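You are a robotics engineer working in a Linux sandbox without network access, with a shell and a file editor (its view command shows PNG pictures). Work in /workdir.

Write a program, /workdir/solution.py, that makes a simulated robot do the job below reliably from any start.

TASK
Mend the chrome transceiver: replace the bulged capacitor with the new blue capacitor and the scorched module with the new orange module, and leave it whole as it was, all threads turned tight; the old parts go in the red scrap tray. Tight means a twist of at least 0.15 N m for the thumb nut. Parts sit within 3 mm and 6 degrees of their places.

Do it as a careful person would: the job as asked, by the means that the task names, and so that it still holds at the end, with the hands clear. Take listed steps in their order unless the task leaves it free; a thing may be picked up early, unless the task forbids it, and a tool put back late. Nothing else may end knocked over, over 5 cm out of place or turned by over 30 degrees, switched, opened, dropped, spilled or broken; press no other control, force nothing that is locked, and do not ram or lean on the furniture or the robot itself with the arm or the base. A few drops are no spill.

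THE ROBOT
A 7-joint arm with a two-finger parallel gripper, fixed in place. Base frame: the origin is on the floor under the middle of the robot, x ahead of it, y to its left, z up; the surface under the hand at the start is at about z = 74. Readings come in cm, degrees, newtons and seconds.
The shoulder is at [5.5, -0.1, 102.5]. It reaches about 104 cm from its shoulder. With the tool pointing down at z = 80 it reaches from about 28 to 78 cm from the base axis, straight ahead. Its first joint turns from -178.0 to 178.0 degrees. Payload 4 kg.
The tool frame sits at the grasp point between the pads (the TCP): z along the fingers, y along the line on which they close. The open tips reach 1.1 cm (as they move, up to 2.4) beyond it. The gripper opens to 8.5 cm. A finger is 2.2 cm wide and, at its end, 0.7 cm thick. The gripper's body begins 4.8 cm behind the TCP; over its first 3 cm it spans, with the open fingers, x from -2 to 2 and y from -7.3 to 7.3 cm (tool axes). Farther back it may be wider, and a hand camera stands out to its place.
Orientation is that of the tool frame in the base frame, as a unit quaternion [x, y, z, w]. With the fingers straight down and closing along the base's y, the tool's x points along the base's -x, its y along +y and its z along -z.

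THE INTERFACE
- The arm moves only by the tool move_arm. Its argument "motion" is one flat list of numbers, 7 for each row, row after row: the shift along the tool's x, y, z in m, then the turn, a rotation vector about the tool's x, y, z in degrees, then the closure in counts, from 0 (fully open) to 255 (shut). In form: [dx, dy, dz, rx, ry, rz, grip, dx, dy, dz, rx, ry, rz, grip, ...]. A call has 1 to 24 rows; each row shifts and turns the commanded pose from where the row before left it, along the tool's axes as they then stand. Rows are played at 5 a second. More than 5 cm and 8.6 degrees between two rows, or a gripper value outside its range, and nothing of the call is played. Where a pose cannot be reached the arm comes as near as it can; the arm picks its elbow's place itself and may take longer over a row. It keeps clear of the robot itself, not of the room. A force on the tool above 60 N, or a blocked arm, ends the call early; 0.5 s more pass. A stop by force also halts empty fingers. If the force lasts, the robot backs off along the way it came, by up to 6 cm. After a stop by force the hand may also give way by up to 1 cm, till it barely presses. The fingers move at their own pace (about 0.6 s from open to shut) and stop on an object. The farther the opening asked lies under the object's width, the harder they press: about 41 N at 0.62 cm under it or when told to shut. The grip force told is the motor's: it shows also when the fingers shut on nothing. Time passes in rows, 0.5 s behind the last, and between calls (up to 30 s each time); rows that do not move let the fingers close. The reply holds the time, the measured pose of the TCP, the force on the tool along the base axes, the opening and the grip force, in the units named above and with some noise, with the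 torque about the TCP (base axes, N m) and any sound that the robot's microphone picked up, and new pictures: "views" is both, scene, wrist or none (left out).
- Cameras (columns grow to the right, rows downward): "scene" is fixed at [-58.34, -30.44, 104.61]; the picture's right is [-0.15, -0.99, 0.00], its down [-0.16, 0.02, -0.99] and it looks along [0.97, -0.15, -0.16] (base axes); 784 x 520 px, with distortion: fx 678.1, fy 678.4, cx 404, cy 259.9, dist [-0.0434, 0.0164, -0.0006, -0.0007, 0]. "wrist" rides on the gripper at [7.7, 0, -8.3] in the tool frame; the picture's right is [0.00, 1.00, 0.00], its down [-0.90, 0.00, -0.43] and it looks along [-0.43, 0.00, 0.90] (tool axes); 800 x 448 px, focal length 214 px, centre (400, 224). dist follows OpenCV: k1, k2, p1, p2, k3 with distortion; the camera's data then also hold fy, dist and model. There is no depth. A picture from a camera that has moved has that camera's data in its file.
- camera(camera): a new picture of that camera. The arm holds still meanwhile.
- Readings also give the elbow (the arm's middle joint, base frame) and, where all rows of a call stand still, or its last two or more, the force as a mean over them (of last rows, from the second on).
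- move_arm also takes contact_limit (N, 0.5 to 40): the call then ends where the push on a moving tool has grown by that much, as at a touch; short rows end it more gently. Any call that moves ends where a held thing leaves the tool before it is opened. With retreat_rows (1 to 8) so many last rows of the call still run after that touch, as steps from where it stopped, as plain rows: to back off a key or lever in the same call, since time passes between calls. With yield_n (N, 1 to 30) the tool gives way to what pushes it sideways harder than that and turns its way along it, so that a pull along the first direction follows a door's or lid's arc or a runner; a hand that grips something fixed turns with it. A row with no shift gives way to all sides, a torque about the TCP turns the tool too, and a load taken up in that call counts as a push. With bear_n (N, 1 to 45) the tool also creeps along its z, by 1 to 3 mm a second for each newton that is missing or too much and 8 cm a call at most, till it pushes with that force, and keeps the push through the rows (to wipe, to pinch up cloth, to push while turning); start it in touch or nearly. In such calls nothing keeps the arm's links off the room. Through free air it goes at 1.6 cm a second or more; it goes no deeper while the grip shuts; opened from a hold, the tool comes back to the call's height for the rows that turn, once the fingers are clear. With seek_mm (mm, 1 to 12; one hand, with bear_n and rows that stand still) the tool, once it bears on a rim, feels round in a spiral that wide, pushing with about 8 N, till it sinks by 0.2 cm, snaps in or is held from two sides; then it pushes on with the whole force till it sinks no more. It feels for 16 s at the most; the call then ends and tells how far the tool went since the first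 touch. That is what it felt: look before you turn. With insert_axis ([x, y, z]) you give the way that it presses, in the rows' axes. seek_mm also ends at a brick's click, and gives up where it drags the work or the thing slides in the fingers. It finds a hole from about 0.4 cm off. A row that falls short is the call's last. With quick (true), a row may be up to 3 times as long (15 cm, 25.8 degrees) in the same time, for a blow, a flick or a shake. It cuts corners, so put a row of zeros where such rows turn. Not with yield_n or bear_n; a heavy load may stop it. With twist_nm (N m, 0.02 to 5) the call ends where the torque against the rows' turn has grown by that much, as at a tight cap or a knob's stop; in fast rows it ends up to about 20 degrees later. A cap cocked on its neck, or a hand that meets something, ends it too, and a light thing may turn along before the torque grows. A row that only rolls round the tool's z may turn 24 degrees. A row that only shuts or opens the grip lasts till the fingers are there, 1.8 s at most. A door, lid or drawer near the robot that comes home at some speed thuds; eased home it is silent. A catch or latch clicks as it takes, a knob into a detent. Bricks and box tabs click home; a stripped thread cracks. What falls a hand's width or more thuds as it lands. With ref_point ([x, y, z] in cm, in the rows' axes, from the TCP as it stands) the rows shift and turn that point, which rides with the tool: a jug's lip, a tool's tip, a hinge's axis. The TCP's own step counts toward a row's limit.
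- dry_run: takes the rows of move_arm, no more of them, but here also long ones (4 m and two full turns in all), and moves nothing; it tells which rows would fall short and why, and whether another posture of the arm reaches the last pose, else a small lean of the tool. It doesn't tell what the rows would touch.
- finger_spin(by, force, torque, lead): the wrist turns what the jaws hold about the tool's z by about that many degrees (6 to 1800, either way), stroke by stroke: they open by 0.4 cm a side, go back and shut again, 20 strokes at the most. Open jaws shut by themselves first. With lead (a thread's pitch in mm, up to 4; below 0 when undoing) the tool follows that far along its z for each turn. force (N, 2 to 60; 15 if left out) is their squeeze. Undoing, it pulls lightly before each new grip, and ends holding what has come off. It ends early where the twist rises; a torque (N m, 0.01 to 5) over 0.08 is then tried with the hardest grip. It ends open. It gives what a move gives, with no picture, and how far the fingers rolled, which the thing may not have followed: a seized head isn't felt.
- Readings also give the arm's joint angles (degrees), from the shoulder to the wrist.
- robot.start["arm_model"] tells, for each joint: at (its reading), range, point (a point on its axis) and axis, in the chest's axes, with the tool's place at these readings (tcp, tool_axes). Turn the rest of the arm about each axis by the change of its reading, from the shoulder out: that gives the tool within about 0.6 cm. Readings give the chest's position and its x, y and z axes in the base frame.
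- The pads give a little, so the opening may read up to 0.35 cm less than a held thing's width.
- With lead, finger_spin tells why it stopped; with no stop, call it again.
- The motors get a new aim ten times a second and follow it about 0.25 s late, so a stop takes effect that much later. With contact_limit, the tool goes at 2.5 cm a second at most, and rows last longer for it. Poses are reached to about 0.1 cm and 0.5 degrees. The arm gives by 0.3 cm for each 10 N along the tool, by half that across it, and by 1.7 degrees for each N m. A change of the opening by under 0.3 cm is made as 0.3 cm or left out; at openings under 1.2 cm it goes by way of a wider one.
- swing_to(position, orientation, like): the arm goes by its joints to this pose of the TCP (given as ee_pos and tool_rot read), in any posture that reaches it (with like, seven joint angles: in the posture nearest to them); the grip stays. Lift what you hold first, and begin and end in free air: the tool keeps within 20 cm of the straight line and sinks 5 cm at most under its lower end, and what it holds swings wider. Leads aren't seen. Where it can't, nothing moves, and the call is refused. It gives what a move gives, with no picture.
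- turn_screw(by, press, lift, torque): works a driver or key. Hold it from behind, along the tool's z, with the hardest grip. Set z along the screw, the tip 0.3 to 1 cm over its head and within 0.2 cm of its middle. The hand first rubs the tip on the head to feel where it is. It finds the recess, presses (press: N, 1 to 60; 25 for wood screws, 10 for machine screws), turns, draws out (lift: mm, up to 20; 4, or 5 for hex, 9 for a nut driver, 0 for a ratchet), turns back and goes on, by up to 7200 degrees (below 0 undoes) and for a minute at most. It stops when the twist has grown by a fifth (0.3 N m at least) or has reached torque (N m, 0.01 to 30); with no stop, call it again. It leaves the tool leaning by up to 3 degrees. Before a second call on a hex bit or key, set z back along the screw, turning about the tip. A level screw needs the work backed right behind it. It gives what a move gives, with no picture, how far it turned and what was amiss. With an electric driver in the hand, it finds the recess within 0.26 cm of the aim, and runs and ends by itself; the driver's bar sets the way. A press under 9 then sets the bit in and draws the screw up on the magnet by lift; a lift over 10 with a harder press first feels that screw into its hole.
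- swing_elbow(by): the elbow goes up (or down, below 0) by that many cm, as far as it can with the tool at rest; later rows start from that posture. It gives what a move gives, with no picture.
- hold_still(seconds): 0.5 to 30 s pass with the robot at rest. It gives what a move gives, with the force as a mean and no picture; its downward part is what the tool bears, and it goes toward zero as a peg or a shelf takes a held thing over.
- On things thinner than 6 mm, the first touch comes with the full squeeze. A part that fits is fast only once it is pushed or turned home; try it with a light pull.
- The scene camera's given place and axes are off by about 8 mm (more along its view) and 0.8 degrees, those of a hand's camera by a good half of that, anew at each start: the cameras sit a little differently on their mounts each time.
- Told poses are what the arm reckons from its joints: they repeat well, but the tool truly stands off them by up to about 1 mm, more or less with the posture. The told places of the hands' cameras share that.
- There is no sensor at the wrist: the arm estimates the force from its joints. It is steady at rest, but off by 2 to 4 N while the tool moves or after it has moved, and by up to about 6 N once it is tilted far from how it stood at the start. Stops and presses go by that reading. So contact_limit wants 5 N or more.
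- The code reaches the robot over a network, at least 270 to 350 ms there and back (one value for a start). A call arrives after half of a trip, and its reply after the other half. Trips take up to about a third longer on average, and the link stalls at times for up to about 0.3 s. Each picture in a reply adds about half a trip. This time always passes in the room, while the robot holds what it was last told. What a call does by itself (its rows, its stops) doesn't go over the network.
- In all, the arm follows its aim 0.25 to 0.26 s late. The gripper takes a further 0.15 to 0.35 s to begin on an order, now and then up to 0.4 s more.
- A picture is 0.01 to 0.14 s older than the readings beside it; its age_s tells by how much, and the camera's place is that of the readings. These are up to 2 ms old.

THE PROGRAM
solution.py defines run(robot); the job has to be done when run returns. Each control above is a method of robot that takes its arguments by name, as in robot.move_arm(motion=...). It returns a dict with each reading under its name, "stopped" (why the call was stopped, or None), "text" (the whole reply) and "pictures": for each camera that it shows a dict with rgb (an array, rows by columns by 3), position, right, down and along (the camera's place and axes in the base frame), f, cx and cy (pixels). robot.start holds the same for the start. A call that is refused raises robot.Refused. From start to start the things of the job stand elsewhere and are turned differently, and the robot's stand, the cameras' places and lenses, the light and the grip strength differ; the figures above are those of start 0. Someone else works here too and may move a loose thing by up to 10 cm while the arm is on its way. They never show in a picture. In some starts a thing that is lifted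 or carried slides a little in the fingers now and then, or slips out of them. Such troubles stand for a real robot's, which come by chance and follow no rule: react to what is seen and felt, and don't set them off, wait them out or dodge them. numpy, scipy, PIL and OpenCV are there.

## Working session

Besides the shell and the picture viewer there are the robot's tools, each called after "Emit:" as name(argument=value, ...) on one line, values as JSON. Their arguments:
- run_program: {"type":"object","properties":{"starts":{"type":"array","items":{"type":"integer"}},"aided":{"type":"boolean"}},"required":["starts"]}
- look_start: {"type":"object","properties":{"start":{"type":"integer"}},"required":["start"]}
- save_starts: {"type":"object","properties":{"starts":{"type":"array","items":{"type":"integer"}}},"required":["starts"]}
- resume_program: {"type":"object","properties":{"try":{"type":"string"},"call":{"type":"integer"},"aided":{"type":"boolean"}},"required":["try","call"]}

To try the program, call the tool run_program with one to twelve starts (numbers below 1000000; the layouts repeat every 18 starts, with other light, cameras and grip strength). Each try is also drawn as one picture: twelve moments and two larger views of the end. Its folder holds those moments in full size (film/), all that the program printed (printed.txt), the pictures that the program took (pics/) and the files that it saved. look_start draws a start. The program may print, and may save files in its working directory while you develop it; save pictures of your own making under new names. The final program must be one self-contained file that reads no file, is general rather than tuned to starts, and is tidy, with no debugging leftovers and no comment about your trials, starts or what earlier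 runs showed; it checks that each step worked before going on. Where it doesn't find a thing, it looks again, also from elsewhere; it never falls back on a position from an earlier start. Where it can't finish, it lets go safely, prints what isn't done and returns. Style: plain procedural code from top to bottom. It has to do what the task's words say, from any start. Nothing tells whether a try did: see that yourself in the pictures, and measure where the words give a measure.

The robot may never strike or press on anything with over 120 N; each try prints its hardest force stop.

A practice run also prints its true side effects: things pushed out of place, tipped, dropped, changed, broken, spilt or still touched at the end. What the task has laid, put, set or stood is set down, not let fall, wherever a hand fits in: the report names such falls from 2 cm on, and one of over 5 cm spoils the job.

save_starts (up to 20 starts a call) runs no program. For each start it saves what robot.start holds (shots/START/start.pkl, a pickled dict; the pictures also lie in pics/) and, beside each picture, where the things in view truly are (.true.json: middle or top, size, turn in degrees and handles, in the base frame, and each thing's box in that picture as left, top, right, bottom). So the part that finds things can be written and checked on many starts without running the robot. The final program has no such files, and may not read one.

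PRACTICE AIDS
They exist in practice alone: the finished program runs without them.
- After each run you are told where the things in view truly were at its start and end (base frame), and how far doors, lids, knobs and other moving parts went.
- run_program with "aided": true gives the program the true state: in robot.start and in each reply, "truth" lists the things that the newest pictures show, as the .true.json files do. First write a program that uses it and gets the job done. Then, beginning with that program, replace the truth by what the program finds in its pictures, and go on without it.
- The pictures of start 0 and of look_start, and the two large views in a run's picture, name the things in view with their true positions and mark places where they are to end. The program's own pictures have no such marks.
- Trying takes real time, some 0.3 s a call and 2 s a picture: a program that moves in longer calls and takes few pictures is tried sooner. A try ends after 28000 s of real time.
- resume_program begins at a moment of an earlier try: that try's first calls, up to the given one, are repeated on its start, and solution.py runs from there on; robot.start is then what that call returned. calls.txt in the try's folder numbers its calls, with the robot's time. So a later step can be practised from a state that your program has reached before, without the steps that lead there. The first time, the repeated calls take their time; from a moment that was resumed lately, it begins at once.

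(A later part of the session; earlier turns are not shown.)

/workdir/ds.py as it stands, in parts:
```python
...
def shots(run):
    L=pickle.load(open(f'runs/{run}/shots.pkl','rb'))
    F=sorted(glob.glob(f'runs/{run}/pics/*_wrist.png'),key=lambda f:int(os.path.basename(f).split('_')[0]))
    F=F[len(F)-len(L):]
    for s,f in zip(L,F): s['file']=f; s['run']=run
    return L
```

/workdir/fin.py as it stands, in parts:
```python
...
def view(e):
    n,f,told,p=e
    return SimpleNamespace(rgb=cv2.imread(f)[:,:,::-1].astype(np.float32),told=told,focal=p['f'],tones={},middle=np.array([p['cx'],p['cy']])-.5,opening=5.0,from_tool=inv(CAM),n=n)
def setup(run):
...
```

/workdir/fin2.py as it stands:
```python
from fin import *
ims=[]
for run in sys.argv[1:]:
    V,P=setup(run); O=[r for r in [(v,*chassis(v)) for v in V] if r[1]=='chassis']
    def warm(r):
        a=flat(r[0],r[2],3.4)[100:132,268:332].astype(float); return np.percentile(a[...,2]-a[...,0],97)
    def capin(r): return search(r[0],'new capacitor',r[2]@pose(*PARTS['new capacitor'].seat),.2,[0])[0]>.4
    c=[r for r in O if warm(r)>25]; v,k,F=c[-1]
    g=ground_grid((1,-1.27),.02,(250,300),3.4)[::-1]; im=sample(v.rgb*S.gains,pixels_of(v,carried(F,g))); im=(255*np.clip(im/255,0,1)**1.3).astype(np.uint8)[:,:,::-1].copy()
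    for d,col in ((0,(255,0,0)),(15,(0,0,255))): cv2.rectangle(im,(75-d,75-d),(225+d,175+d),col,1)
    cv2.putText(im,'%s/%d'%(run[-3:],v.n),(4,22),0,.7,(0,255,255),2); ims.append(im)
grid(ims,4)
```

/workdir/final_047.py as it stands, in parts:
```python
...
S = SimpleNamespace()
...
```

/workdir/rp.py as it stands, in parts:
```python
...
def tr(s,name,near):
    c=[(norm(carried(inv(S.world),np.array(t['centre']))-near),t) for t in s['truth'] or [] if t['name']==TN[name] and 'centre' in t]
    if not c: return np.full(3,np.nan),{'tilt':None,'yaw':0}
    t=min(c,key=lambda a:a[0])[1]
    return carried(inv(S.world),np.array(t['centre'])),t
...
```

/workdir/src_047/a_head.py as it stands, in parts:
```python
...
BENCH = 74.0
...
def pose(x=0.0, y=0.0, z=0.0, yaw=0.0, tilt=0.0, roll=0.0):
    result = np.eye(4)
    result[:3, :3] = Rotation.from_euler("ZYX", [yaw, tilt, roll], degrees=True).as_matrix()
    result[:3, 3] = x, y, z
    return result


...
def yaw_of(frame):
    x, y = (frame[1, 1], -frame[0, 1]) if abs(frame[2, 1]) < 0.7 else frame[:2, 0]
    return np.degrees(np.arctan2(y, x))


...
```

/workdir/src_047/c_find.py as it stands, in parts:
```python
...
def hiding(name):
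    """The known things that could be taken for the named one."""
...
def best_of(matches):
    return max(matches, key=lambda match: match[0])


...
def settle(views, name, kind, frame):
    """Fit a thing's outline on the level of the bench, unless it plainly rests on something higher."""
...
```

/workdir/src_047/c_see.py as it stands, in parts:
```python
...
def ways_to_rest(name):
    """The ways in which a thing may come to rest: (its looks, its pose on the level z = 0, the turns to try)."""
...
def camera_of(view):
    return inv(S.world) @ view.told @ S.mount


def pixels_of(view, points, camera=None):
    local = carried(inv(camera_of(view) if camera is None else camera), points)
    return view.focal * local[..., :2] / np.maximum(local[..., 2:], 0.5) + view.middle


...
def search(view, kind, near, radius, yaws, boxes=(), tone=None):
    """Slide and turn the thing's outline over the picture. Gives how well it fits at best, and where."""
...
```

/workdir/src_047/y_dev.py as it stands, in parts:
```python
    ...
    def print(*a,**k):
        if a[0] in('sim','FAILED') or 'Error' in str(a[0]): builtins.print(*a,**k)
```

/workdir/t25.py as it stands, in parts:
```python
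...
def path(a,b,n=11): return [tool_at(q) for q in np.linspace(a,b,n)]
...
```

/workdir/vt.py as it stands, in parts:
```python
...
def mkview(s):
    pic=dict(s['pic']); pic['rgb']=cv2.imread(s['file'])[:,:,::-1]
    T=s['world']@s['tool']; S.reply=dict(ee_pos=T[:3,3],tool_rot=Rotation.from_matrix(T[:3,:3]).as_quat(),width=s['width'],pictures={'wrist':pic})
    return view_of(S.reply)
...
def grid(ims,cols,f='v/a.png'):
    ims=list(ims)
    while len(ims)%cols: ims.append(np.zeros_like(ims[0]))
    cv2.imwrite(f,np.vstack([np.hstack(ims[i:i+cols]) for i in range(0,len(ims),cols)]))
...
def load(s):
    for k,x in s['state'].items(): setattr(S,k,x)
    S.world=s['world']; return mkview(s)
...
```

```bash
cd /workdir && R=$(cd runs; ls -d 047_*); python fin.py $R; cp v/a.png v/fin47.png; python fin2.py $R
```

```text
047_start162 chassis moves: []
    capa 0.10  0.0 q1.0 | modu 0.14 -1.6 q0.5 | can 0.05  0.2 q0.4 | spea 0.11 -1.1 q0.9
047_start163 chassis moves: []
    capa 0.10  0.0 q1.0 | modu 0.27  0.2 q0.5 | can 0.07 -0.4 q0.5 | spea 0.09  0.1 q0.9
047_start164 chassis moves: []
    capa 0.09  0.0 q1.0 | modu 0.19 -0.6 q0.3 | can 0.05 -0.9 q0.2 | spea 0.07 -0.2 q0.8
047_start165 chassis moves: []
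    capa 0.11  0.0 q1.0 | modu 0.27 -0.2 q0.4 | can 0.03 -0.1 q0.3 | spea 0.06 -0.2 q0.9
047_start166 chassis moves: []
    capa 0.11  0.0 q1.0 | modu 0.21  0.7 q0.5 | can 0.04  0.1 q0.2 | spea 0.04 -0.1 q0.9
047_start167 chassis moves: []
    capa 0.10  0.0 q1.0 | modu 0.21  0.3 q0.5 | can 0.06  0.8 q0.4 | spea 0.14  0.2 q0.9
047_start168 chassis moves: []
    capa 0.10  0.0 q1.0 | modu 0.29 -0.1 q0.5 | can 0.05  0.7 q0.6 | spea 0.10 -0.4 q0.9
047_start169 chassis moves: []
    capa 0.11  0.0 q1.0 | modu 0.29 -0.2 q0.6 | can 0.03  0.0 q0.3 | spea 0.05 -0.0 q0.9
047_start170 chassis moves: []
    capa 0.10  0.0 q1.0 | modu 0.17  0.0 q0.7 | can 0.02 -0.2 q0.7 | spea 0.08 -0.1 q0.8
047_start171 chassis moves: []
    capa 0.09  0.0 q1.0 | modu 0.27  0.2 q0.4 | can 0.00  0.1 q0.3 | spea 0.08  0.1 q0.9
047_start172 chassis moves: []
    capa 0.12  0.0 q1.0 | modu 0.31  0.1 q0.5 | can 0.05 -0.1 q0.1 | spea 0.08  0.1 q0.9
047_start173 chassis moves: []
    capa 0.10  0.0 q1.0 | modu 0.27  0.6 q0.5 | can 0.02 -0.1 q0.4 | spea 0.04  0.1 q0.9
```

```bash
cd /workdir && cat runs/047_start163/printed.txt; sed -n 66,125p runs/047_start163/calls.txt | paste - - - -; ls runs/047_start163/pics | grep png | sed -n 25,60p | tr '\n' ' '
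```

```text
the left nut slipped out of the fingers: trying again
the arm met something on its way: trying again
66 172.9 s move_arm	67 174.8 s move_arm	68 176.6 s swing_to	69 177.8 s move_arm
70 180.5 s move_arm	71 255.8 s finger_spin	72 257.1 s move_arm	73 266.4 s swing_to
74 267.6 s move_arm	75 269.1 s move_arm	76 271.0 s swing_to	77 272.2 s move_arm
78 274.9 s move_arm	79 350.4 s finger_spin	80 351.7 s move_arm	81 361.0 s swing_to
82 362.3 s move_arm	83 363.7 s move_arm	84 365.6 s swing_to	85 366.6 s move_arm
86 369.3 s move_arm	87 395.2 s finger_spin	88 396.3 s move_arm	89 397.6 s move_arm
90 405.3 s swing_to	91 414.2 s swing_to	92 415.6 s move_arm	93 420.7 s move_arm
94 422.2 s move_arm	95 423.6 s move_arm	96 432.3 s swing_to	97 433.6 s move_arm
98 435.8 s swing_to	99 437.1 s move_arm	100 440.6 s swing_to	101 441.9 s move_arm
102 443.8 s move_arm	103 445.9 s swing_to	104 446.9 s move_arm	105 449.7 s move_arm
106 526.0 s finger_spin	107 527.3 s move_arm	108 535.7 s swing_to	109 537.0 s move_arm
110 538.3 s move_arm	111 540.2 s swing_to	112 541.2 s move_arm	113 544.0 s move_arm
114 620.6 s finger_spin	115 621.9 s move_arm	116 630.3 s swing_to	117 631.6 s move_arm
118 633.0 s move_arm	119 635.0 s swing_to	120 636.1 s move_arm	121 638.7 s move_arm
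122 665.5 s finger_spin	123 666.5 s move_arm	124 667.7 s move_arm	125 674.4 s swing_to
061_wrist.png 064_wrist.png 083_wrist.png 085_wrist.png 087_wrist.png 097_wrist.png 107_wrist.png 125_wrist.png 127_wrist.png 129_wrist.png 139_wrist.png 148_wrist.png 166_wrist.png 168_wrist.png 170_wrist.png 172_wrist.png 174_wrist.png 176_wrist.png 191_wrist.png 193_wrist.png 195_wrist.png 210_wrist.png 212_wrist.png 214_wrist.png 229_wrist.png 231_wrist.png 233_wrist.png 235_wrist.png 237_wrist.png 252_wrist.png 254_wrist.png 256_wrist.png 258_wrist.png 260_wrist.png 275_wrist.png 277_wrist.png 
```

View /workdir/v/fin47.png

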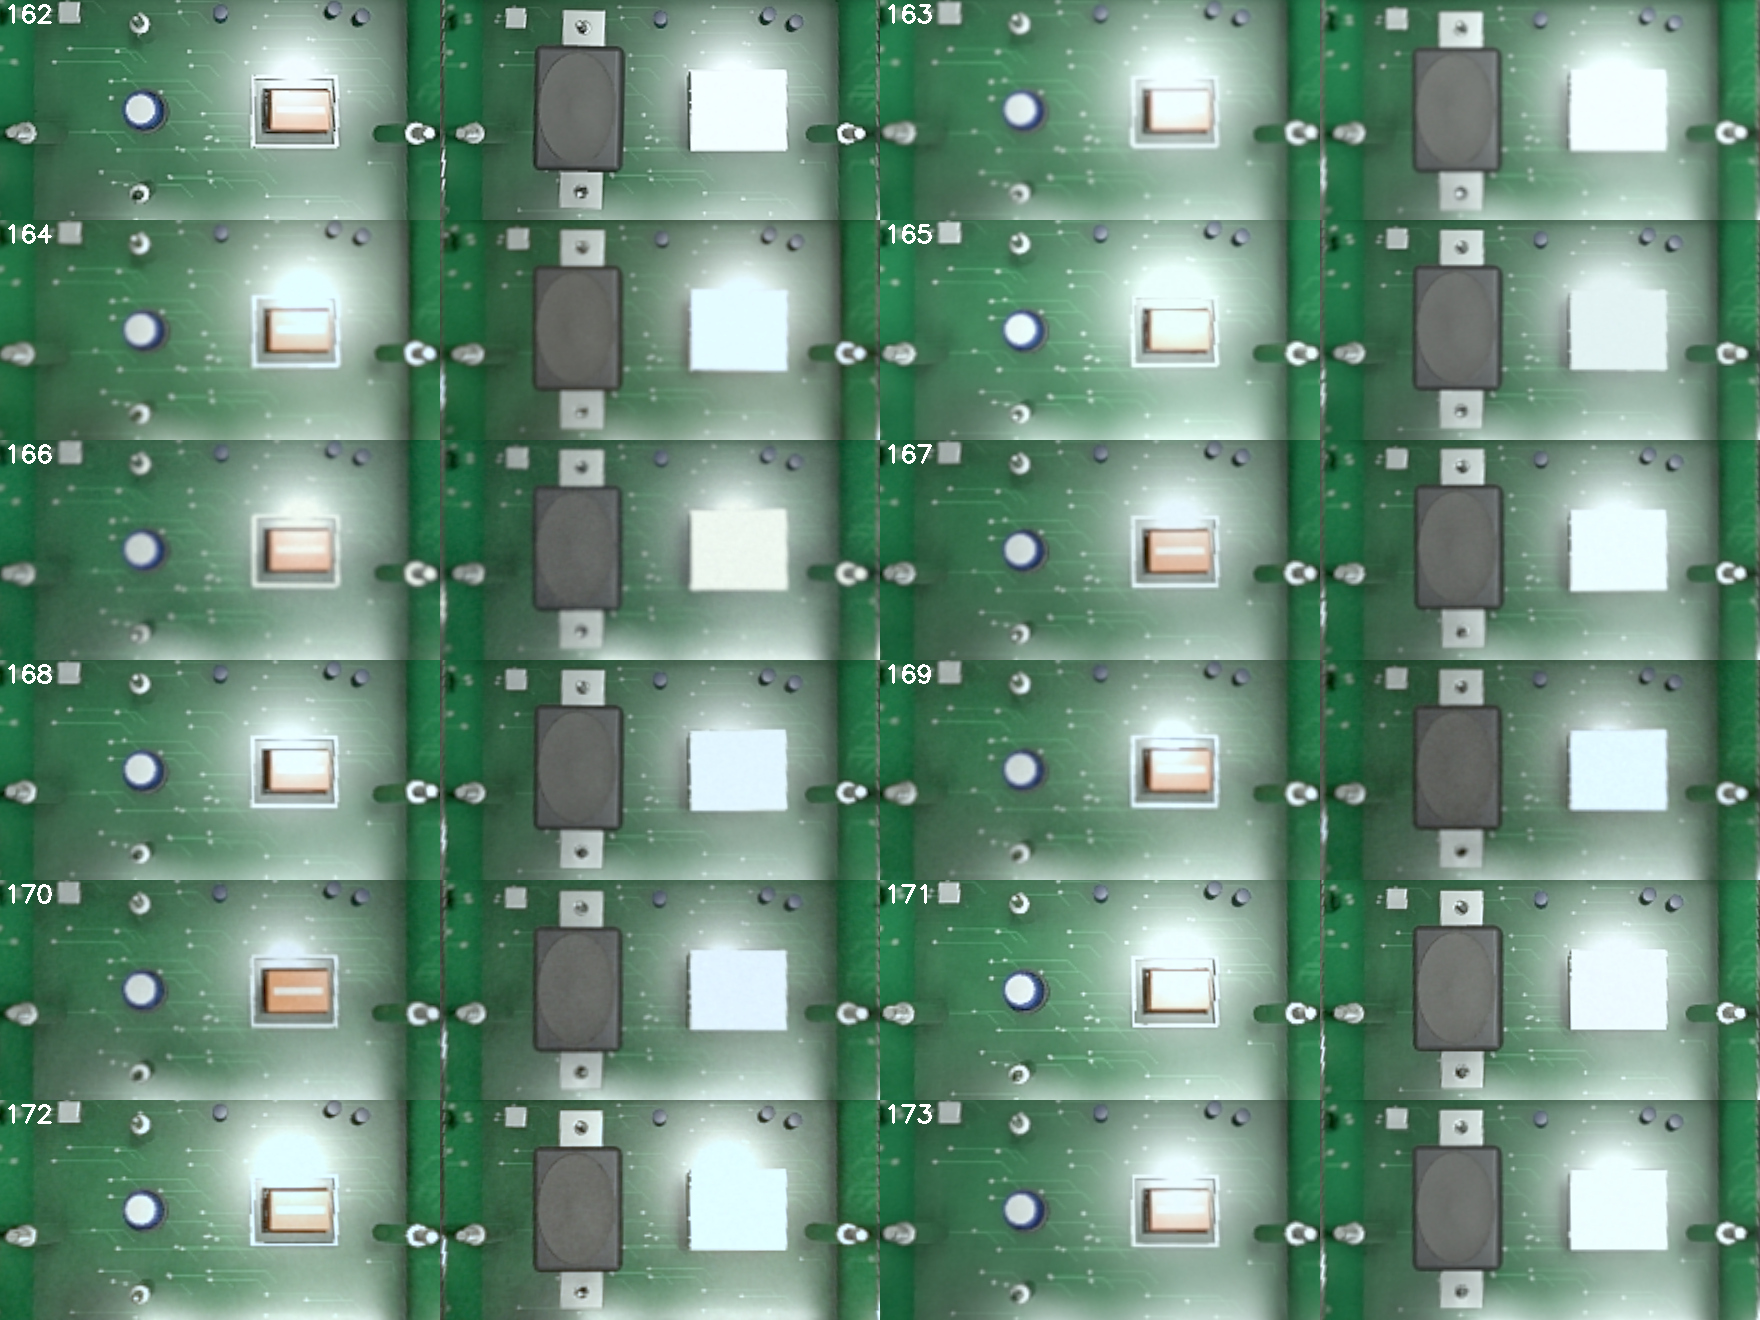

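```bash
cd /workdir && cat fin2.py; python - <<'E'
L=[l.split() for l in open('runs/047_start163/calls.txt')]
t=0;out=[]
for n,s,_,k in L:
    s=float(s); out.append('%s:%s%.1f'%(n,k[0],s-t)); t=s
print(' '.join(out[120:150])); print(' '.join(out[325:]))
E
ls runs/047_start163/pics | grep png | tail -32 | tr '\n' ' '
```

```text
from fin import *
ims=[]
for run in sys.argv[1:]:
    V,P=setup(run); O=[r for r in [(v,*chassis(v)) for v in V] if r[1]=='chassis']
    def warm(r):
        a=flat(r[0],r[2],3.4)[100:132,268:332].astype(float); return np.percentile(a[...,2]-a[...,0],97)
    def capin(r): return search(r[0],'new capacitor',r[2]@pose(*PARTS['new capacitor'].seat),.2,[0])[0]>.4
    c=[r for r in O if warm(r)>25]; v,k,F=c[-1]
    g=ground_grid((1,-1.27),.02,(250,300),3.4)[::-1]; im=sample(v.rgb*S.gains,pixels_of(v,carried(F,g))); im=(255*np.clip(im/255,0,1)**1.3).astype(np.uint8)[:,:,::-1].copy()
    for d,col in ((0,(255,0,0)),(15,(0,0,255))): cv2.rectangle(im,(75-d,75-d),(225+d,175+d),col,1)
    cv2.putText(im,'%s/%d'%(run[-3:],v.n),(4,22),0,.7,(0,255,255),2); ims.append(im)
grid(ims,4)
121:m2.6 122:f26.8 123:m1.0 124:m1.2 125:s6.7 126:s11.5 127:m1.3 128:m3.1 129:m1.1 130:m1.2 131:s8.4 132:m1.6 133:m1.2 134:s4.4 135:m1.3 136:s2.7 137:m1.3 138:s2.5 139:m1.3 140:s2.9 141:m1.3 142:s2.5 143:m1.3 144:m1.8 145:s5.5 146:m1.1 147:m2.6 148:m1.5 149:m2.3 150:m1.2
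326:m1.5 327:s2.4 328:m1.1 329:m3.8 330:m2.0 331:m1.3 332:m1.5 333:m1.1 334:m3.3 335:m1.1 336:s5.5 337:m1.3 338:s3.2 339:m1.3 340:s2.3 341:m1.3 342:m2.2 343:s4.8 344:m1.4 345:m2.6 346:m1.7 347:m1.5 348:s3.1 349:m1.2 350:m3.0 351:f62.8 352:m1.3 353:s8.2 354:m1.2 355:m1.4 356:s2.0 357:m1.0 358:m2.7 359:f63.1 360:m1.3 361:s8.1 362:m1.3 363:m1.5 364:s1.9 365:m1.1 366:m2.8 367:f31.7 368:m1.5 369:m1.7 370:m1.0 371:m3.3 372:m1.1 373:s6.6 374:m1.3 375:s2.6 376:m1.3 377:s3.0 378:m1.4 379:m2.9 380:s1.8 381:m1.2 382:m2.7 383:m1.7 384:m1.5 385:s2.4 386:m1.1 387:m3.2 388:f62.9 389:m1.3 390:s9.0 391:m1.4 392:m1.4 393:s2.0 394:m1.1 395:m2.6 396:f62.9 397:m1.3 398:s9.0 399:m1.3 400:m1.5 401:s1.9 402:m1.1 403:m2.7 404:f40.9 405:m1.3 406:m1.6 407:m1.0 408:m3.4 409:m1.0 410:m1.3
252_wrist.png 254_wrist.png 256_wrist.png 258_wrist.png 260_wrist.png 275_wrist.png 277_wrist.png 279_wrist.png 294_wrist.png 296_wrist.png 298_wrist.png 300_wrist.png 302_wrist.png 317_wrist.png 319_wrist.png 321_wrist.png 336_wrist.png 338_wrist.png 340_wrist.png 358_wrist.png 360_wrist.png 362_wrist.png 379_wrist.png 381_wrist.png 384_wrist.png 398_wrist.png 407_wrist.png 419_wrist.png 421_wrist.png 424_wrist.png 438_wrist.png 447_wrist.png 
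```

View /workdir/v/a.png

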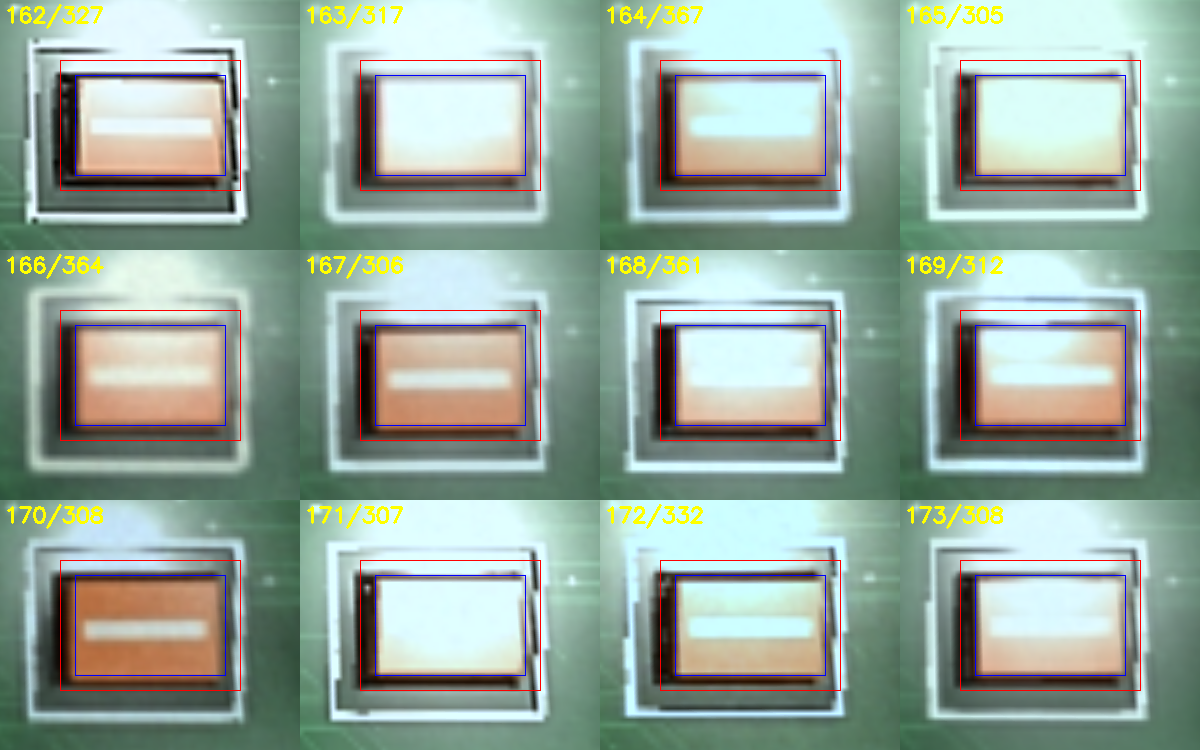

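```bash
cd /workdir && cat > solution.py <<'E'
def run(robot):
    print("\n".join(l[:300] for l in robot.start["text"].split("\n") if not l.startswith(("chest","truth"))))
E
python - <<'E'
import json,glob,numpy as np
for n in (97,107,125,127,129,139,148):
    p=json.load(open('/workdir/runs/047_start163/pics/%03d_wrist.json'%n)); print(n,np.round(p['position'],1))
E
ls runs/047_start163/pics | grep png | tr '\n' ' '
```

```text
97 [ 42.9 -35.7 102. ]
107 [ 43.  -35.7 102. ]
125 [ 24.5 -50.   98.1]
127 [ 17.2 -57.2  98.1]
129 [ 42.9 -35.8 102.1]
139 [ 42.9 -35.8 102. ]
148 [ 43.  -35.7 102. ]
000_scene.png 000_wrist.png 001_wrist.png 004_wrist.png 006_wrist.png 010_wrist.png 013_wrist.png 016_wrist.png 018_wrist.png 021_wrist.png 024_wrist.png 027_wrist.png 030_wrist.png 032_wrist.png 035_wrist.png 037_wrist.png 040_wrist.png 042_wrist.png 045_wrist.png 048_wrist.png 051_wrist.png 053_wrist.png 056_wrist.png 059_wrist.png 061_wrist.png 064_wrist.png 083_wrist.png 085_wrist.png 087_wrist.png 097_wrist.png 107_wrist.png 125_wrist.png 127_wrist.png 129_wrist.png 139_wrist.png 148_wrist.png 166_wrist.png 168_wrist.png 170_wrist.png 172_wrist.png 174_wrist.png 176_wrist.png 191_wrist.png 193_wrist.png 195_wrist.png 210_wrist.png 212_wrist.png 214_wrist.png 229_wrist.png 231_wrist.png 233_wrist.png 235_wrist.png 237_wrist.png 252_wrist.png 254_wrist.png 256_wrist.png 258_wrist.png 260_wrist.png 275_wrist.png 277_wrist.png 279_wrist.png 294_wrist.png 296_wrist.png 298_wrist.png 300_wrist.png 302_wrist.png 317_wrist.png 319_wrist.png 321_wrist.png 336_wrist.png 338_wrist.png 340_wrist.png 358_wrist.png 360_wrist.png 362_wrist.png 379_wrist.png 381_wrist.png 384_wrist.png 398_wrist.png 407_wrist.png 419_wrist.png 421_wrist.png 424_wrist.png 438_wrist.png 447_wrist.png 
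```

Emit:
resume_program(try="047_start163", call=129, aided=true)

```text
start 163: the program ran to its end; ended at 692 s after 0 calls; force stops 0; side effects: none; picture: runs/048_start163/film.png
truly, at the start (base frame, cm): chrome cover middle [43.0, -35.9, 81.0], turned -135.0 degrees; blue capacitor middle [31.4, -25.6, 74.9], turned -136.0 degrees; orange module middle [13.5, -47.5, 75.2], turned 123.0 degrees; thumb nut middle [49.2, -29.7, 81.4], turned -135.0 degrees; thumb nut middle [36.8, -42.1, 81.4], turned -135.0 degrees; red scrap tray top [30.6, -49.9, 74.4], turned -148.0 degrees; transceiver chassis middle [42.5, -35.5, 77.7], turned -135.0 degrees
truly, at the end (base frame, cm): chrome cover middle [43.0, -35.9, 81.0], turned -135.0 degrees; blue capacitor middle [29.5, -60.7, 75.2], turned -158.0 degrees; orange module middle [13.5, -47.5, 75.2], turned 123.0 degrees; thumb nut middle [31.7, -26.1, 75.2], turned -119.0 degrees; thumb nut middle [21.0, -53.6, 75.2], turned -106.0 degrees; red scrap tray top [30.6, -49.9, 74.4], turned -148.0 degrees; transceiver chassis middle [42.5, -35.5, 77.7], turned -135.0 degrees; red scrap tray middle [30.6, -49.9, 75.1], turned -148.0 degrees; transceiver leaflet middle [63.0, -49.5, 87.3], turned -139.0 degrees; short bubble sheet middle [14.0, -61.4, 74.2], its own corners [[10.5, -47.9, 74.2], [0.6, -57.8, 74.2], [17.5, -74.8, 74.2], [27.4, -64.9, 74.2]], 100% lying open
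time_s: 691.4
ee_pos: [31.65, -26.08, 84.08]
tool_rot: [0.13, 0.992, 0.0, 0.001]
contact_force: [-0.4, -0.6, 1.9]
wrist_torque: [0.12, 0.03, 0.24]
width: 0.0
grasp_force: 16.8
joint angles: [-42.2, 25.3, 4.7, 118.8, -3.5, 35.9, -145.6]
elbow: [19.0, -12.5, 140.49]
joints allow a turn about the tool's z of: [90.0, -360.0]
stopped in row 2: the held thing left the tool; the commanded pose is now the measured one
```

Emit:
resume_program(try="047_start163", call=128, aided=true)

```text
start 163: the program ran to its end; ended at 690 s after 0 calls; force stops 0; side effects: rp nut0 is still touched; picture: runs/049_start163/film.png
truly, at the start (base frame, cm): chrome cover middle [43.0, -35.9, 81.0], turned -135.0 degrees; blue capacitor middle [31.4, -25.6, 74.9], turned -136.0 degrees; orange module middle [13.5, -47.5, 75.2], turned 123.0 degrees; thumb nut middle [49.2, -29.7, 81.4], turned -135.0 degrees; thumb nut middle [36.8, -42.1, 81.4], turned -135.0 degrees; red scrap tray top [30.6, -49.9, 74.4], turned -148.0 degrees; transceiver chassis middle [42.5, -35.5, 77.7], turned -135.0 degrees
truly, at the end (base frame, cm): chrome cover middle [43.0, -35.9, 81.0], turned -135.0 degrees; blue capacitor middle [29.5, -60.7, 75.2], turned -158.0 degrees; orange module middle [13.5, -47.5, 75.2], turned 123.0 degrees; thumb nut middle [31.7, -26.1, 75.2], turned -119.0 degrees; thumb nut middle [21.0, -53.6, 75.2], turned -106.0 degrees; red scrap tray top [30.6, -49.9, 74.4], turned -148.0 degrees; transceiver chassis middle [42.5, -35.5, 77.7], turned -135.0 degrees; red scrap tray middle [30.6, -49.9, 75.1], turned -148.0 degrees; transceiver leaflet middle [63.0, -49.5, 87.3], turned -139.0 degrees; short bubble sheet middle [14.0, -61.4,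 74.2], its own corners [[10.5, -47.9, 74.2], [0.6, -57.8, 74.2], [17.5, -74.8, 74.2], [27.4, -64.9, 74.2]], 100% lying open
time_s: 690.3
ee_pos: [31.61, -26.08, 78.87]
tool_rot: [0.129, 0.992, 0.001, -0.001]
contact_force: [-1.0, 0.0, 2.2]
wrist_torque: [0.01, -0.12, 0.24]
width: 0.0
grasp_force: 16.0
joint angles: [-43.6, 32.4, 3.0, 121.1, -3.7, 26.6, -145.4]
elbow: [22.0, -16.0, 137.99]
joints allow a turn about the tool's z of: [90.0, -360.0]
stopped in row 12: the force on the tool changed by as much as was asked; the commanded pose now lies on the row's line, as far along as the tool got
```

```bash
cd /workdir && cp final_047.py solution.py && cmp solution.py runs/047_start166/solution.py && cat > t27.py <<'E'
from fin import *
run=sys.argv[1]; V,P=setup(run)
for e in P:
    C=inv(S.world)@e[2]
    if e[0]>=int(sys.argv[2]) and e[0]<=int(sys.argv[3]): print(e[0],np.round(C[:3,3],1),end=' | ')
E
python t27.py 047_start166 40 400; echo; echo; python t27.py 047_start164 40 500
```

```text
40 [ 10.8 -15.   98.1] | 43 [ 20.8 -14.9  98.1] | 46 [ 7.  -2.7 98.1] | 48 [ 24.5 -26.8  98. ] | 51 [  0.1   0.1 102.1] | 54 [ 10.6 -14.6  98.1] | 56 [ 20.8 -14.9  98.1] | 59 [ 6.9 -2.9 98.1] | 61 [ 24.6 -26.6  98.1] | 75 [ 10.6 -14.7  98.1] | 78 [ 26.2 -14.5  98.1] | 80 [ 16.2 -14.6  98. ] | 83 [ 7.3 -8.5 98.1] | 85 [ 34.6 -20.4  98.1] | 88 [  0.1   0.  102.1] | 90 [ 15.8 -14.4  98.1] | 92 [ 26.3 -14.5  98.1] | 106 [ 15.9 -14.6  98.1] | 108 [ 26.1 -14.6  98.1] | 110 [ 7.3 -8.8 98.1] | 113 [ 34.6 -20.4  98.1] | 115 [  0.1   0.1 102. ] | 117 [ 15.7 -14.6  98.1] | 120 [ 26.1 -14.7  98.1] | 122 [ 7.5 -8.4 98.1] | 124 [ 34.4 -20.7  98. ] | 142 [  4.  -13.9  98.1] | 144 [ 14.2 -13.8  98.1] | 146 [  0.    0.1 102.1] | 156 [  0.1   0.1 102. ] | 165 [  0.1   0.1 102.1] | 182 [24.  -1.9 98.1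] | 184 [34.2 -2.  98.1] | 186 [  0.1   0.1 102. ] | 195 [ -0.    0.1 102. ] | 204 [  0.   0. 102.] | 220 [12.  -3.  98.1] | 222 [22.1 -2.8 98.1] | 224 [  0.   0. 102.] | 239 [-32.   -3.9 104.1] | 241 [-22.  -4. 104.] | 243 [  0.1   0.1 102.1] | 258 [ -4.9 -15.9  98.1] | 260 [  5.  -15.9  98.1] | 262 [  0.1   0.  102.1] | 277 [-15.9 -14.9  98.1] | 279 [ -6.  -14.9  98.1] | 281 [16.5  4.6 98.1] | 283 [26.4  4.5 98.1] | 285 [  0.    0.1 102. ] | 300 [16.5  4.6 98.1] | 302 [26.5  4.6 98.1] | 304 [  0.    0.  102.1] | 306 [  4.1 -13.9  98.1] | 308 [ 14.1 -13.9  98.1] | 323 [16.5  4.6 98.1] | 325 [26.5  4.5 98.1] | 327 [ -0.  -0. 102.] | 341 [16.5  4.6 98.1] | 343 [26.5  4.5 98.2] | 346 [ -0.   -0.  102.1] | 348 [24.4 -6.7 98.2] | 350 [34.6 -6.7 98.2] | 364 [  0.   -0.  102.1] | 366 [-16.  -14.9  98.1] | 368 [ -5.9 -14.9  98.1] | 383 [ -0.   -0.  102.1] | 385 [ -5.  -16.   98.1] | 387 [  5.1 -16.   98.1] | 

40 [ -0.   -0.2 102.1] | 43 [15.3 -5.2 98.1] | 45 [25.4 -5.2 98.2] | 48 [35.1 -4.6 98.1] | 50 [ 5.5 -5.6 98.1] | 53 [ -0.   -0.1 102.1] | 56 [15.4 -5.1 98.2] | 58 [25.3 -5.2 98.1] | 71 [15.2 -5.1 98.1] | 73 [25.4 -5.2 98.1] | 76 [  0.   -0.2 102.1] | 78 [15.2 -5.1 98.1] | 80 [25.3 -5.2 98.1] | 83 [35.1 -4.8 98.1] | 85 [ 5.3 -5.5 98.1] | 103 [23.  -4.  98.1] | 105 [32.9 -4.2 98.2] | 108 [42. -4. 99.] | 110 [13.  -4.4 98.2] | 112 [ -0.1  -0.2 102. ] | 115 [22.9 -4.1 98.1] | 117 [32.9 -4.2 98.1] | 119 [42.  -3.8 99. ] | 122 [13.  -4.5 98.2] | 140 [23.  -4.1 98.1] | 142 [33.1 -4.4 98.1] | 145 [  0.1  -0.2 102.1] | 154 [  0.   -0.1 102.1] | 164 [  0.   -0.2 102. ] | 179 [12.  -3.1 98.1] | 181 [22.  -3.4 98.1] | 184 [ -0.   -0.1 102.1] | 193 [ -0.   -0.2 102. ] | 202 [ -0.1  -0.1 102.1] | 217 [ 13.  -16.1  98.1] | 220 [ 23.  -16.3  98.1] | 222 [  0.1  -0.2 102. ] | 236 [-32.   -0.1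 104. ] | 238 [-22.   -0.5 104.1] | 241 [ -0.   -0.2 102. ] | 255 [-18.  -15.2  98.1] | 257 [ -8.2 -15.3  98.1] | 259 [ -0.   -0.2 102.1] | 274 [ -5.1 -15.1  98.2] | 276 [  3.8 -15.1  98.2] | 278 [16.4  4.3 98.1] | 280 [26.4  4.2 98.2] | 283 [  0.   -0.2 102.1] | 297 [16.5  4.3 98.1] | 299 [26.5  4.3 98.2] | 301 [ -0.   -0.2 102.1] | 303 [23.1 -4.3 98.1] | 306 [33.1 -4.3 98.1] | 326 [16.5  4.3 98.1] | 328 [26.5  4.3 98.1] | 330 [ -0.   -0.2 102.1] | 344 [16.6  4.3 98.1] | 347 [26.5  4.3 98.1] | 349 [ -0.1  -0.2 102. ] | 351 [  2.2 -14.4  98.1] | 353 [ 12.3 -14.4  98.1] | 367 [ -0.1  -0.2 102.1] | 369 [ -5.  -15.2  98.1] | 371 [  3.4 -15.3  98.2] | 386 [ -0.1  -0.2 102.1] | 388 [-18.1 -15.3  98.2] | 390 [ -8.2 -15.3  98.1] | 408 [ -0.   -0.2 102.1] | 410 [-32.1  -0.2 104. ] | 412 [-22.   -0.2 104.1] | 430 [ -0.   -0.2 102. ] | 432 [12.  -3.4 98.2] | 434 [22.  -3.4 98.1] | 450 [  0.1  -0.2 102.1] | 459 [  0.1  -0.2 102. ] | 471 [  0.1  -0.3 102.1] | 473 [ 13.  -16.2  98.1] | 476 [ 22.9 -16.2  98.1] | 490 [  0.1  -0.2 102. ] | 499 [  0.1  -0.3 102.1] | 
```

```bash
cd /workdir && cat vt.py | head -60; cat > t28.py <<'E'
from fin import *
ims=[]
for run,ns,spot in (('047_start166',(80,78,90,92,117,120),(21,-14.6)),('047_start164',(43,45,56,58,78,80),(20.3,-5.1))):
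    V,P=setup(run)
    for n in ns:
        v=view([e for e in P if e[0]==n][0]); u=pixels_of(v,np.array([*spot,75.])).astype(int)
        c=v.rgb[max(u[1]-30,0):u[1]+30,u[0]-35:u[0]+35]*S.gains
        c=cv2.resize(np.clip(c,0,255).astype(np.uint8)[:,:,::-1],(280,240),interpolation=cv2.INTER_CUBIC); cv2.putText(c,'%s/%d'%(run[-3:],n),(4,22),0,.7,(0,255,255),2); ims.append(c)
grid(ims,6)
E
python t28.py
```

```text
# offline vision test support
import json,time,pickle
from ds import *
exec(''.join(open('/workdir/src/'+f).read() for f in ['a_head.py','b_arm.py','c_see.py','d_plan.py']))
S.leftmost=180; S.bench=None; S.aim=np.eye(4); S.seated=set(); S.world=np.eye(4)
np.set_printoptions(suppress=True,precision=2,linewidth=200)
TN={'right nut':'thumb nut','left nut':'thumb nut','cover':'chrome cover','speaker':'loudspeaker','can':'screening can','old capacitor':'bulged capacitor','new capacitor':'blue capacitor','old module':'scorched module','new module':'orange module','tray':'red scrap tray','chassis':'transceiver chassis'}
def mkview(s):
    pic=dict(s['pic']); pic['rgb']=cv2.imread(s['file'])[:,:,::-1]
    T=s['world']@s['tool']; S.reply=dict(ee_pos=T[:3,3],tool_rot=Rotation.from_matrix(T[:3,:3]).as_quat(),width=s['width'],pictures={'wrist':pic})
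    return view_of(S.reply)
def truth_of(truth,name,near=None):
    c=[]
    for t in truth or []:
        if t['name']==TN[name] and 'centre' in t:
            F=pose(*t['centre'],t['yaw']+(90 if name=='speaker' else 0))@pose(z=-t['size'][2]/2)
            if name=='chassis': F=F@pose(0,0.71)
            F=inv(S.world)@F
            if near is not None and abs(wrapped(yaw_of(F)-yaw_of(near)))>90: F=F@pose(yaw=180)
            c.append((0 if near is None else norm(F[:3,3]-near[:3,3]),F,t))
    return min(c,key=lambda a:a[0])[1:] if c else (None,None)
def show(F): return '%.2f %.2f %.2f yaw %.2f'%(*F[:3,3],yaw_of(F))
def err(F,G): return '%5.2f %5.2f %5.2f y%5.2f'%(*(F-G)[:3,3],(yaw_of(F)-yaw_of(G)+90)%180-90)
def draw(view,name,frame,half=None,scale=3,pieces=None,tone='own',reach=2,boxes=()):
    t,p=LOOKS['nut' if name in NUTS else name]; p=pieces or p
    pts,nr=outline_of(view,p,frame); px=pixels_of(view,carried(frame,pts))
    m=clear_of(view,boxes); _,ed,_,_=edges_of(view,p,t if tone=='own' else tone,frame,reach,m)
    c=((px.min(0)+px.max(0))/2).astype(int); h=half or int((px.max(0)-px.min(0)).max()/2+12)
    im=(255*(view.rgb/255)**0.7*(0.75+0.25*m[...,None])).astype(np.uint8)[:,:,::-1]
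    im=np.pad(im,((600,600),(600,600),(0,0)))[600+c[1]-h:600+c[1]+h,600+c[0]-h:600+c[0]+h]
    k=scale*64/h; im=cv2.resize(im,(scale*128,scale*128),interpolation=cv2.INTER_CUBIC)
    for q,col in ((px,(0,255,255)),(ed,(0,0,255))):
        for u in q: cv2.circle(im,tuple(np.round((u-c+h+0.5)*k-0.5).astype(int)),1,col,-1)
    return im
def grid(ims,cols,f='v/a.png'):
    ims=list(ims)
    while len(ims)%cols: ims.append(np.zeros_like(ims[0]))
    cv2.imwrite(f,np.vstack([np.hstack(ims[i:i+cols]) for i in range(0,len(ims),cols)]))
def calib(L,verbose=True):
    S.world=L[0]['world']; S.mount=np.eye(4); S.gains=np.ones(3,np.float32)
    V=[mkview(s) for s in L if s['tag'] in('high','calib','survey')]
    balance_colours(V[0]); t0=time.process_time()
    sc,F=search(V[0],'cover',pose(1,1,78.8),8,range(-12,13,3))
    F,q=fit_outline(V,'cover',F,(12,8,4,2,2),calibrate=True)
    if verbose: print(L[0]['run'],'gains',S.gains,'score %.2f q %.2f'%(sc,q),show(F),'mount',S.mount[:3,3],Rotation.from_matrix(S.mount[:3,:3]).as_rotvec(degrees=True),'%.1fs'%(time.process_time()-t0))
    return V,F
exec(open('/workdir/src/c_find.py').read())
def load(s):
    for k,x in s['state'].items(): setattr(S,k,x)
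    S.world=s['world']; return mkview(s)
def tonepic(v,tone,box,scale=3):
    x0,y0,x1,y1=box
    a=(255*np.clip(v.rgb*S.gains/255,0,1)**0.8).astype(np.uint8)[y0:y1,x0:x1,::-1]; t=np.repeat((255*tone_of(v,tone))[y0:y1,x0:x1,None],3,2).astype(np.uint8)
    return [cv2.resize(i,None,fx=scale,fy=scale,interpolation=cv2.INTER_CUBIC) for i in (a,t)]
def lean_of(frame): return np.degrees(np.arccos(np.clip(abs(frame[2, 2]), 0, 1)))
def tip_of(frame): return np.degrees(np.arccos(np.clip(frame[2, 2], -1, 1)))
def wrapped(angle): return (angle + 180) % 360 - 180
```

View /workdir/v/a.png

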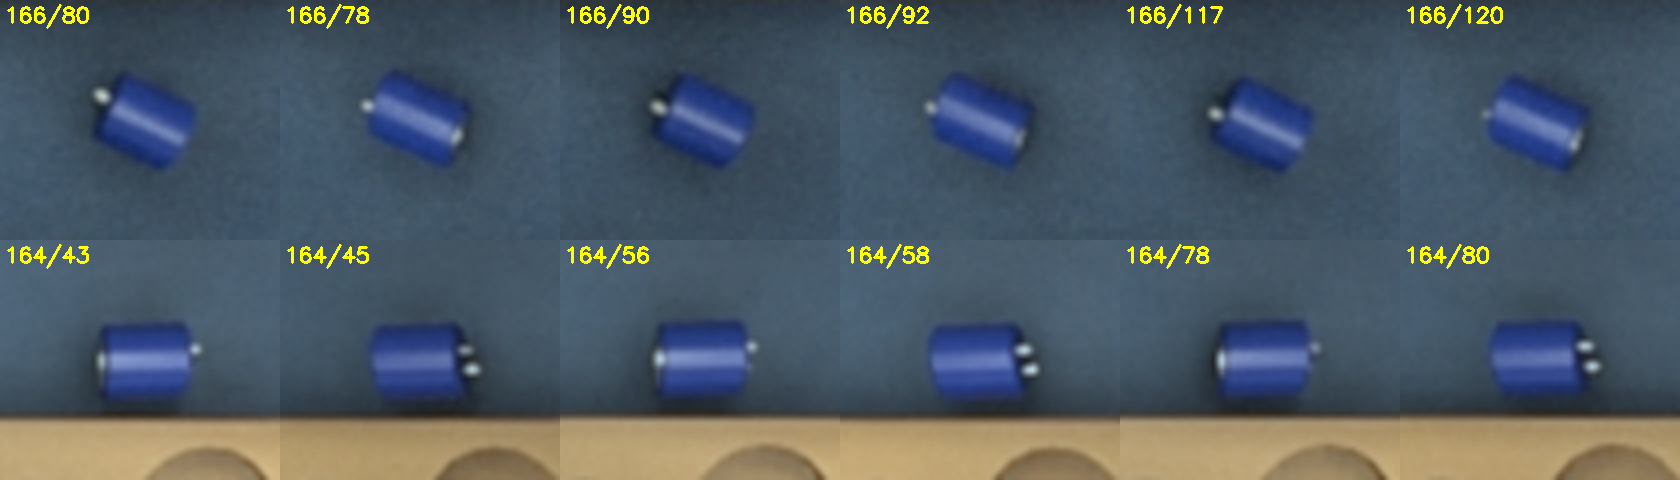

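```bash
cd /workdir && cat > t29.py <<'E'
from rp import *
import glob,os,multiprocessing as mp
def one(r):
    out=[]
    try: L=shots(r)
    except Exception: return out
    for i,s in enumerate(L[:-1]):
        t=L[i+1]
        if not(s['name']=='new capacitor' and s['tag'].startswith('measure') and t['tag'].startswith('measure') and s['truth'] and 'seated' in s['state']): continue
        try:
            a=load(s); b=mkview(t)
        except Exception as e: continue
        if not hasattr(S,'fixtures'): continue
        ca,cb=camera_of(a)[:3,3],camera_of(b)[:3,3]
        c,tt=tr(s,'new capacitor',(ca+cb)/2)
        if tt['tilt'] is None or abs(abs(ca[0]-cb[0])-10)>1.5 or norm((c-(ca+cb)/2)[:2])>6: continue
        res=[]
        for kind,way,yaws in ways_to_rest('new capacitor'):
            M=[search(v,kind,pose(*c[:2],BENCH)@way,2,yaws,hiding('new capacitor')) for v in (a,b)]
            sc,F=best_of(M); sh=0
            if sc>.5: F,sh=settle([a,b],'new capacitor',kind,F)
            res.append((sc,sh,yaw_of(F),min(m[0] for m in M)))
        out.append((r,s['call'],tt['tilt'],c,res))
    return out
if __name__=='__main__':
    R=[os.path.basename(d) for d in sorted(glob.glob('runs/0[234][0-9]_*')) if os.path.exists(d+'/shots.pkl') and d[5:8]>='025']
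    with mp.Pool(os.cpu_count()) as p: O=sum(p.map(one,R,1),[])
    pickle.dump(O,open('v/caps.pkl','wb')); print(len(R),len(O))
E
nproc; time python t29.py; python - <<'E'
import pickle,numpy as np,collections
O=pickle.load(open('/workdir/v/caps.pkl','rb'))
print(collections.Counter(round(o[2]/30)*30 for o in O))
for r,n,t,c,res in O:
    up,ly,inv=res
    if t>120 or (t>60 and inv[0]+inv[1]>ly[0]+ly[1]-0.15): print(r,n,t,np.round(c,1),'ly %.2f %.2f yaw %.0f min %.2f'%ly,'inv %.2f %.2f yaw %.0f min %.2f'%inv,'diff %.2f'%(inv[0]+inv[1]-ly[0]-ly[1]))
E
```

```text
2
92 449
Counter({90: 264, 0: 184, 30: 1})
025_start2 31 90 [20.3 -5.  74.9] ly 0.88 0.76 yaw 2 min 0.83 inv 0.89 0.73 yaw 0 min 0.87 diff -0.02
025_start2 39 90 [20.3 -5.  74.9] ly 0.88 0.78 yaw 1 min 0.83 inv 0.89 0.77 yaw 1 min 0.87 diff 0.00
026_start17 31 90 [ 22.9 -15.3  74.9] ly 0.88 0.75 yaw 29 min 0.84 inv 0.86 0.65 yaw 2 min 0.85 diff -0.13
026_start17 67 90 [ 18.  -16.   74.9] ly 0.88 0.85 yaw -0 min 0.84 inv 0.88 0.75 yaw 0 min 0.87 diff -0.10
026_start19 31 90 [  0.9 -15.5  74.9] ly 0.88 0.90 yaw -2 min 0.85 inv 0.88 0.75 yaw 0 min 0.87 diff -0.15
026_start20 31 90 [20.5 -5.  74.9] ly 0.89 0.75 yaw 2 min 0.82 inv 0.89 0.75 yaw -2 min 0.88 diff -0.00
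026_start20 39 90 [20.5 -5.  74.9] ly 0.88 0.82 yaw 3 min 0.81 inv 0.88 0.77 yaw 2 min 0.86 diff -0.05
026_start20 59 90 [ 13.1 -16.   74.9] ly 0.88 0.83 yaw 2 min 0.85 inv 0.89 0.69 yaw -3 min 0.87 diff -0.13
026_start23 59 90 [ 16.4 -17.4  74.9] ly 0.86 0.85 yaw -7 min 0.83 inv 0.88 0.69 yaw -1 min 0.87 diff -0.13
027_start2 31 90 [20.3 -5.  74.9] ly 0.87 0.64 yaw 2 min 0.83 inv 0.89 0.63 yaw -7 min 0.87 diff 0.02
027_start2 37 90 [20.3 -5.  74.9] ly 0.88 0.71 yaw 2 min 0.81 inv 0.88 0.73 yaw -1 min 0.87 diff 0.03
027_start6 31 90 [21.5 -9.4 75.4] ly 0.76 0.89 yaw -12 min 0.74 inv 0.86 0.69 yaw 0 min 0.86 diff -0.09
027_start6 61 90 [  7.  -16.3  74.9] ly 0.87 0.90 yaw -11 min 0.83 inv 0.89 0.77 yaw 1 min 0.88 diff -0.11
028_start11 644 90 [ 20.9 -15.9  74.9] ly 0.84 0.89 yaw -12 min 0.81 inv 0.88 0.75 yaw -1 min 0.87 diff -0.10
028_start2 31 90 [20.3 -5.1 74.9] ly 0.87 0.62 yaw 1 min 0.81 inv 0.89 0.79 yaw 1 min 0.86 diff 0.18
028_start2 37 90 [20.3 -5.1 74.9] ly 0.87 0.82 yaw 3 min 0.82 inv 0.88 0.69 yaw 3 min 0.87 diff -0.11
037_start110 31 90 [20.5 -5.  74.9] ly 0.90 0.69 yaw -0 min 0.81 inv 0.88 0.71 yaw 2 min 0.87 diff 0.00
037_start110 37 90 [20.5 -5.  74.9] ly 0.90 0.75 yaw 2 min 0.81 inv 0.88 0.71 yaw -0 min 0.87 diff -0.06
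037_start110 54 90 [26.9 -3.4 74.9] ly 0.90 0.74 yaw 12 min 0.83 inv 0.88 0.65 yaw -4 min 0.87 diff -0.11
037_start114 31 90 [21.5 -9.4 75.4] ly 0.76 0.85 yaw -12 min 0.72 inv 0.86 0.69 yaw -0 min 0.85 diff -0.06
037_start114 41 90 [21.5 -9.4 75.4] ly 0.76 0.77 yaw -12 min 0.72 inv 0.86 0.69 yaw -1 min 0.85 diff 0.03
037_start114 43 90 [21.5 -9.4 75.4] ly 0.76 0.33 yaw -11 min 0.70 inv 0.86 0.35 yaw 1 min 0.84 diff 0.12
037_start114 52 90 [22.5 -8.4 75.4] ly 0.73 0.69 yaw 160 min 0.73 inv 0.85 0.52 yaw -1 min 0.81 diff -0.05
037_start114 62 90 [22.5 -8.4 75.4] ly 0.73 0.77 yaw 160 min 0.72 inv 0.84 0.58 yaw -3 min 0.84 diff -0.08
037_start114 83 90 [  6.9 -15.   74.9] ly 0.88 0.89 yaw 10 min 0.84 inv 0.88 0.75 yaw 5 min 0.86 diff -0.13
037_start114 93 90 [  6.9 -15.   74.9] ly 0.88 0.85 yaw 11 min 0.84 inv 0.89 0.71 yaw -0 min 0.86 diff -0.13
040_start128 39 90 [20.6 -5.  74.9] ly 0.91 0.86 yaw 2 min 0.81 inv 0.88 0.75 yaw 0 min 0.87 diff -0.13
040_start128 49 90 [20.6 -5.  74.9] ly 0.88 0.79 yaw 2 min 0.82 inv 0.88 0.77 yaw -0 min 0.87 diff -0.03
040_start132 31 90 [21.6 -9.5 75.4] ly 0.77 0.85 yaw -11 min 0.74 inv 0.87 0.67 yaw -0 min 0.86 diff -0.07
040_start132 41 90 [21.6 -9.5 75.4] ly 0.77 0.83 yaw -11 min 0.74 inv 0.86 0.71 yaw -1 min 0.86 diff -0.03
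040_start132 62 90 [  7.1 -16.2  74.9] ly 0.86 0.86 yaw -11 min 0.83 inv 0.88 0.75 yaw -0 min 0.88 diff -0.09
040_start134 314 90 [  6.6 -15.8  74.9] ly 0.86 0.93 yaw -10 min 0.84 inv 0.88 0.81 yaw 1 min 0.86 diff -0.11
043_start139 31 90 [28.6 -8.2 74.9] ly 0.80 0.77 yaw 143 min 0.77 inv 0.85 0.67 yaw -4 min 0.83 diff -0.05
046_start144 99 90 [14.1  5.9 74.9] ly 0.83 0.81 yaw -2 min 0.79 inv 0.88 0.73 yaw -6 min 0.87 diff -0.03
046_start144 109 90 [14.1  5.9 74.9] ly 0.82 0.81 yaw -4 min 0.81 inv 0.89 0.77 yaw -8 min 0.85 diff 0.03
046_start144 111 90 [14.1  5.9 74.9] ly 0.81 0.23 yaw 169 min 0.81 inv 0.85 0.42 yaw 0 min 0.84 diff 0.24
046_start144 122 90 [13.3  7.  74.9] ly 0.78 0.82 yaw -13 min 0.73 inv 0.87 0.63 yaw 3 min 0.84 diff -0.10
046_start144 132 90 [13.3  7.  74.9] ly 0.78 0.73 yaw -11 min 0.69 inv 0.87 0.58 yaw -7 min 0.81 diff -0.06
046_start144 153 90 [28.7 -8.2 74.9] ly 0.88 0.82 yaw 18 min 0.86 inv 0.87 0.73 yaw 1 min 0.87 diff -0.09
real	1m21.587s
user	2m35.224s
sys	0m4.160s
```

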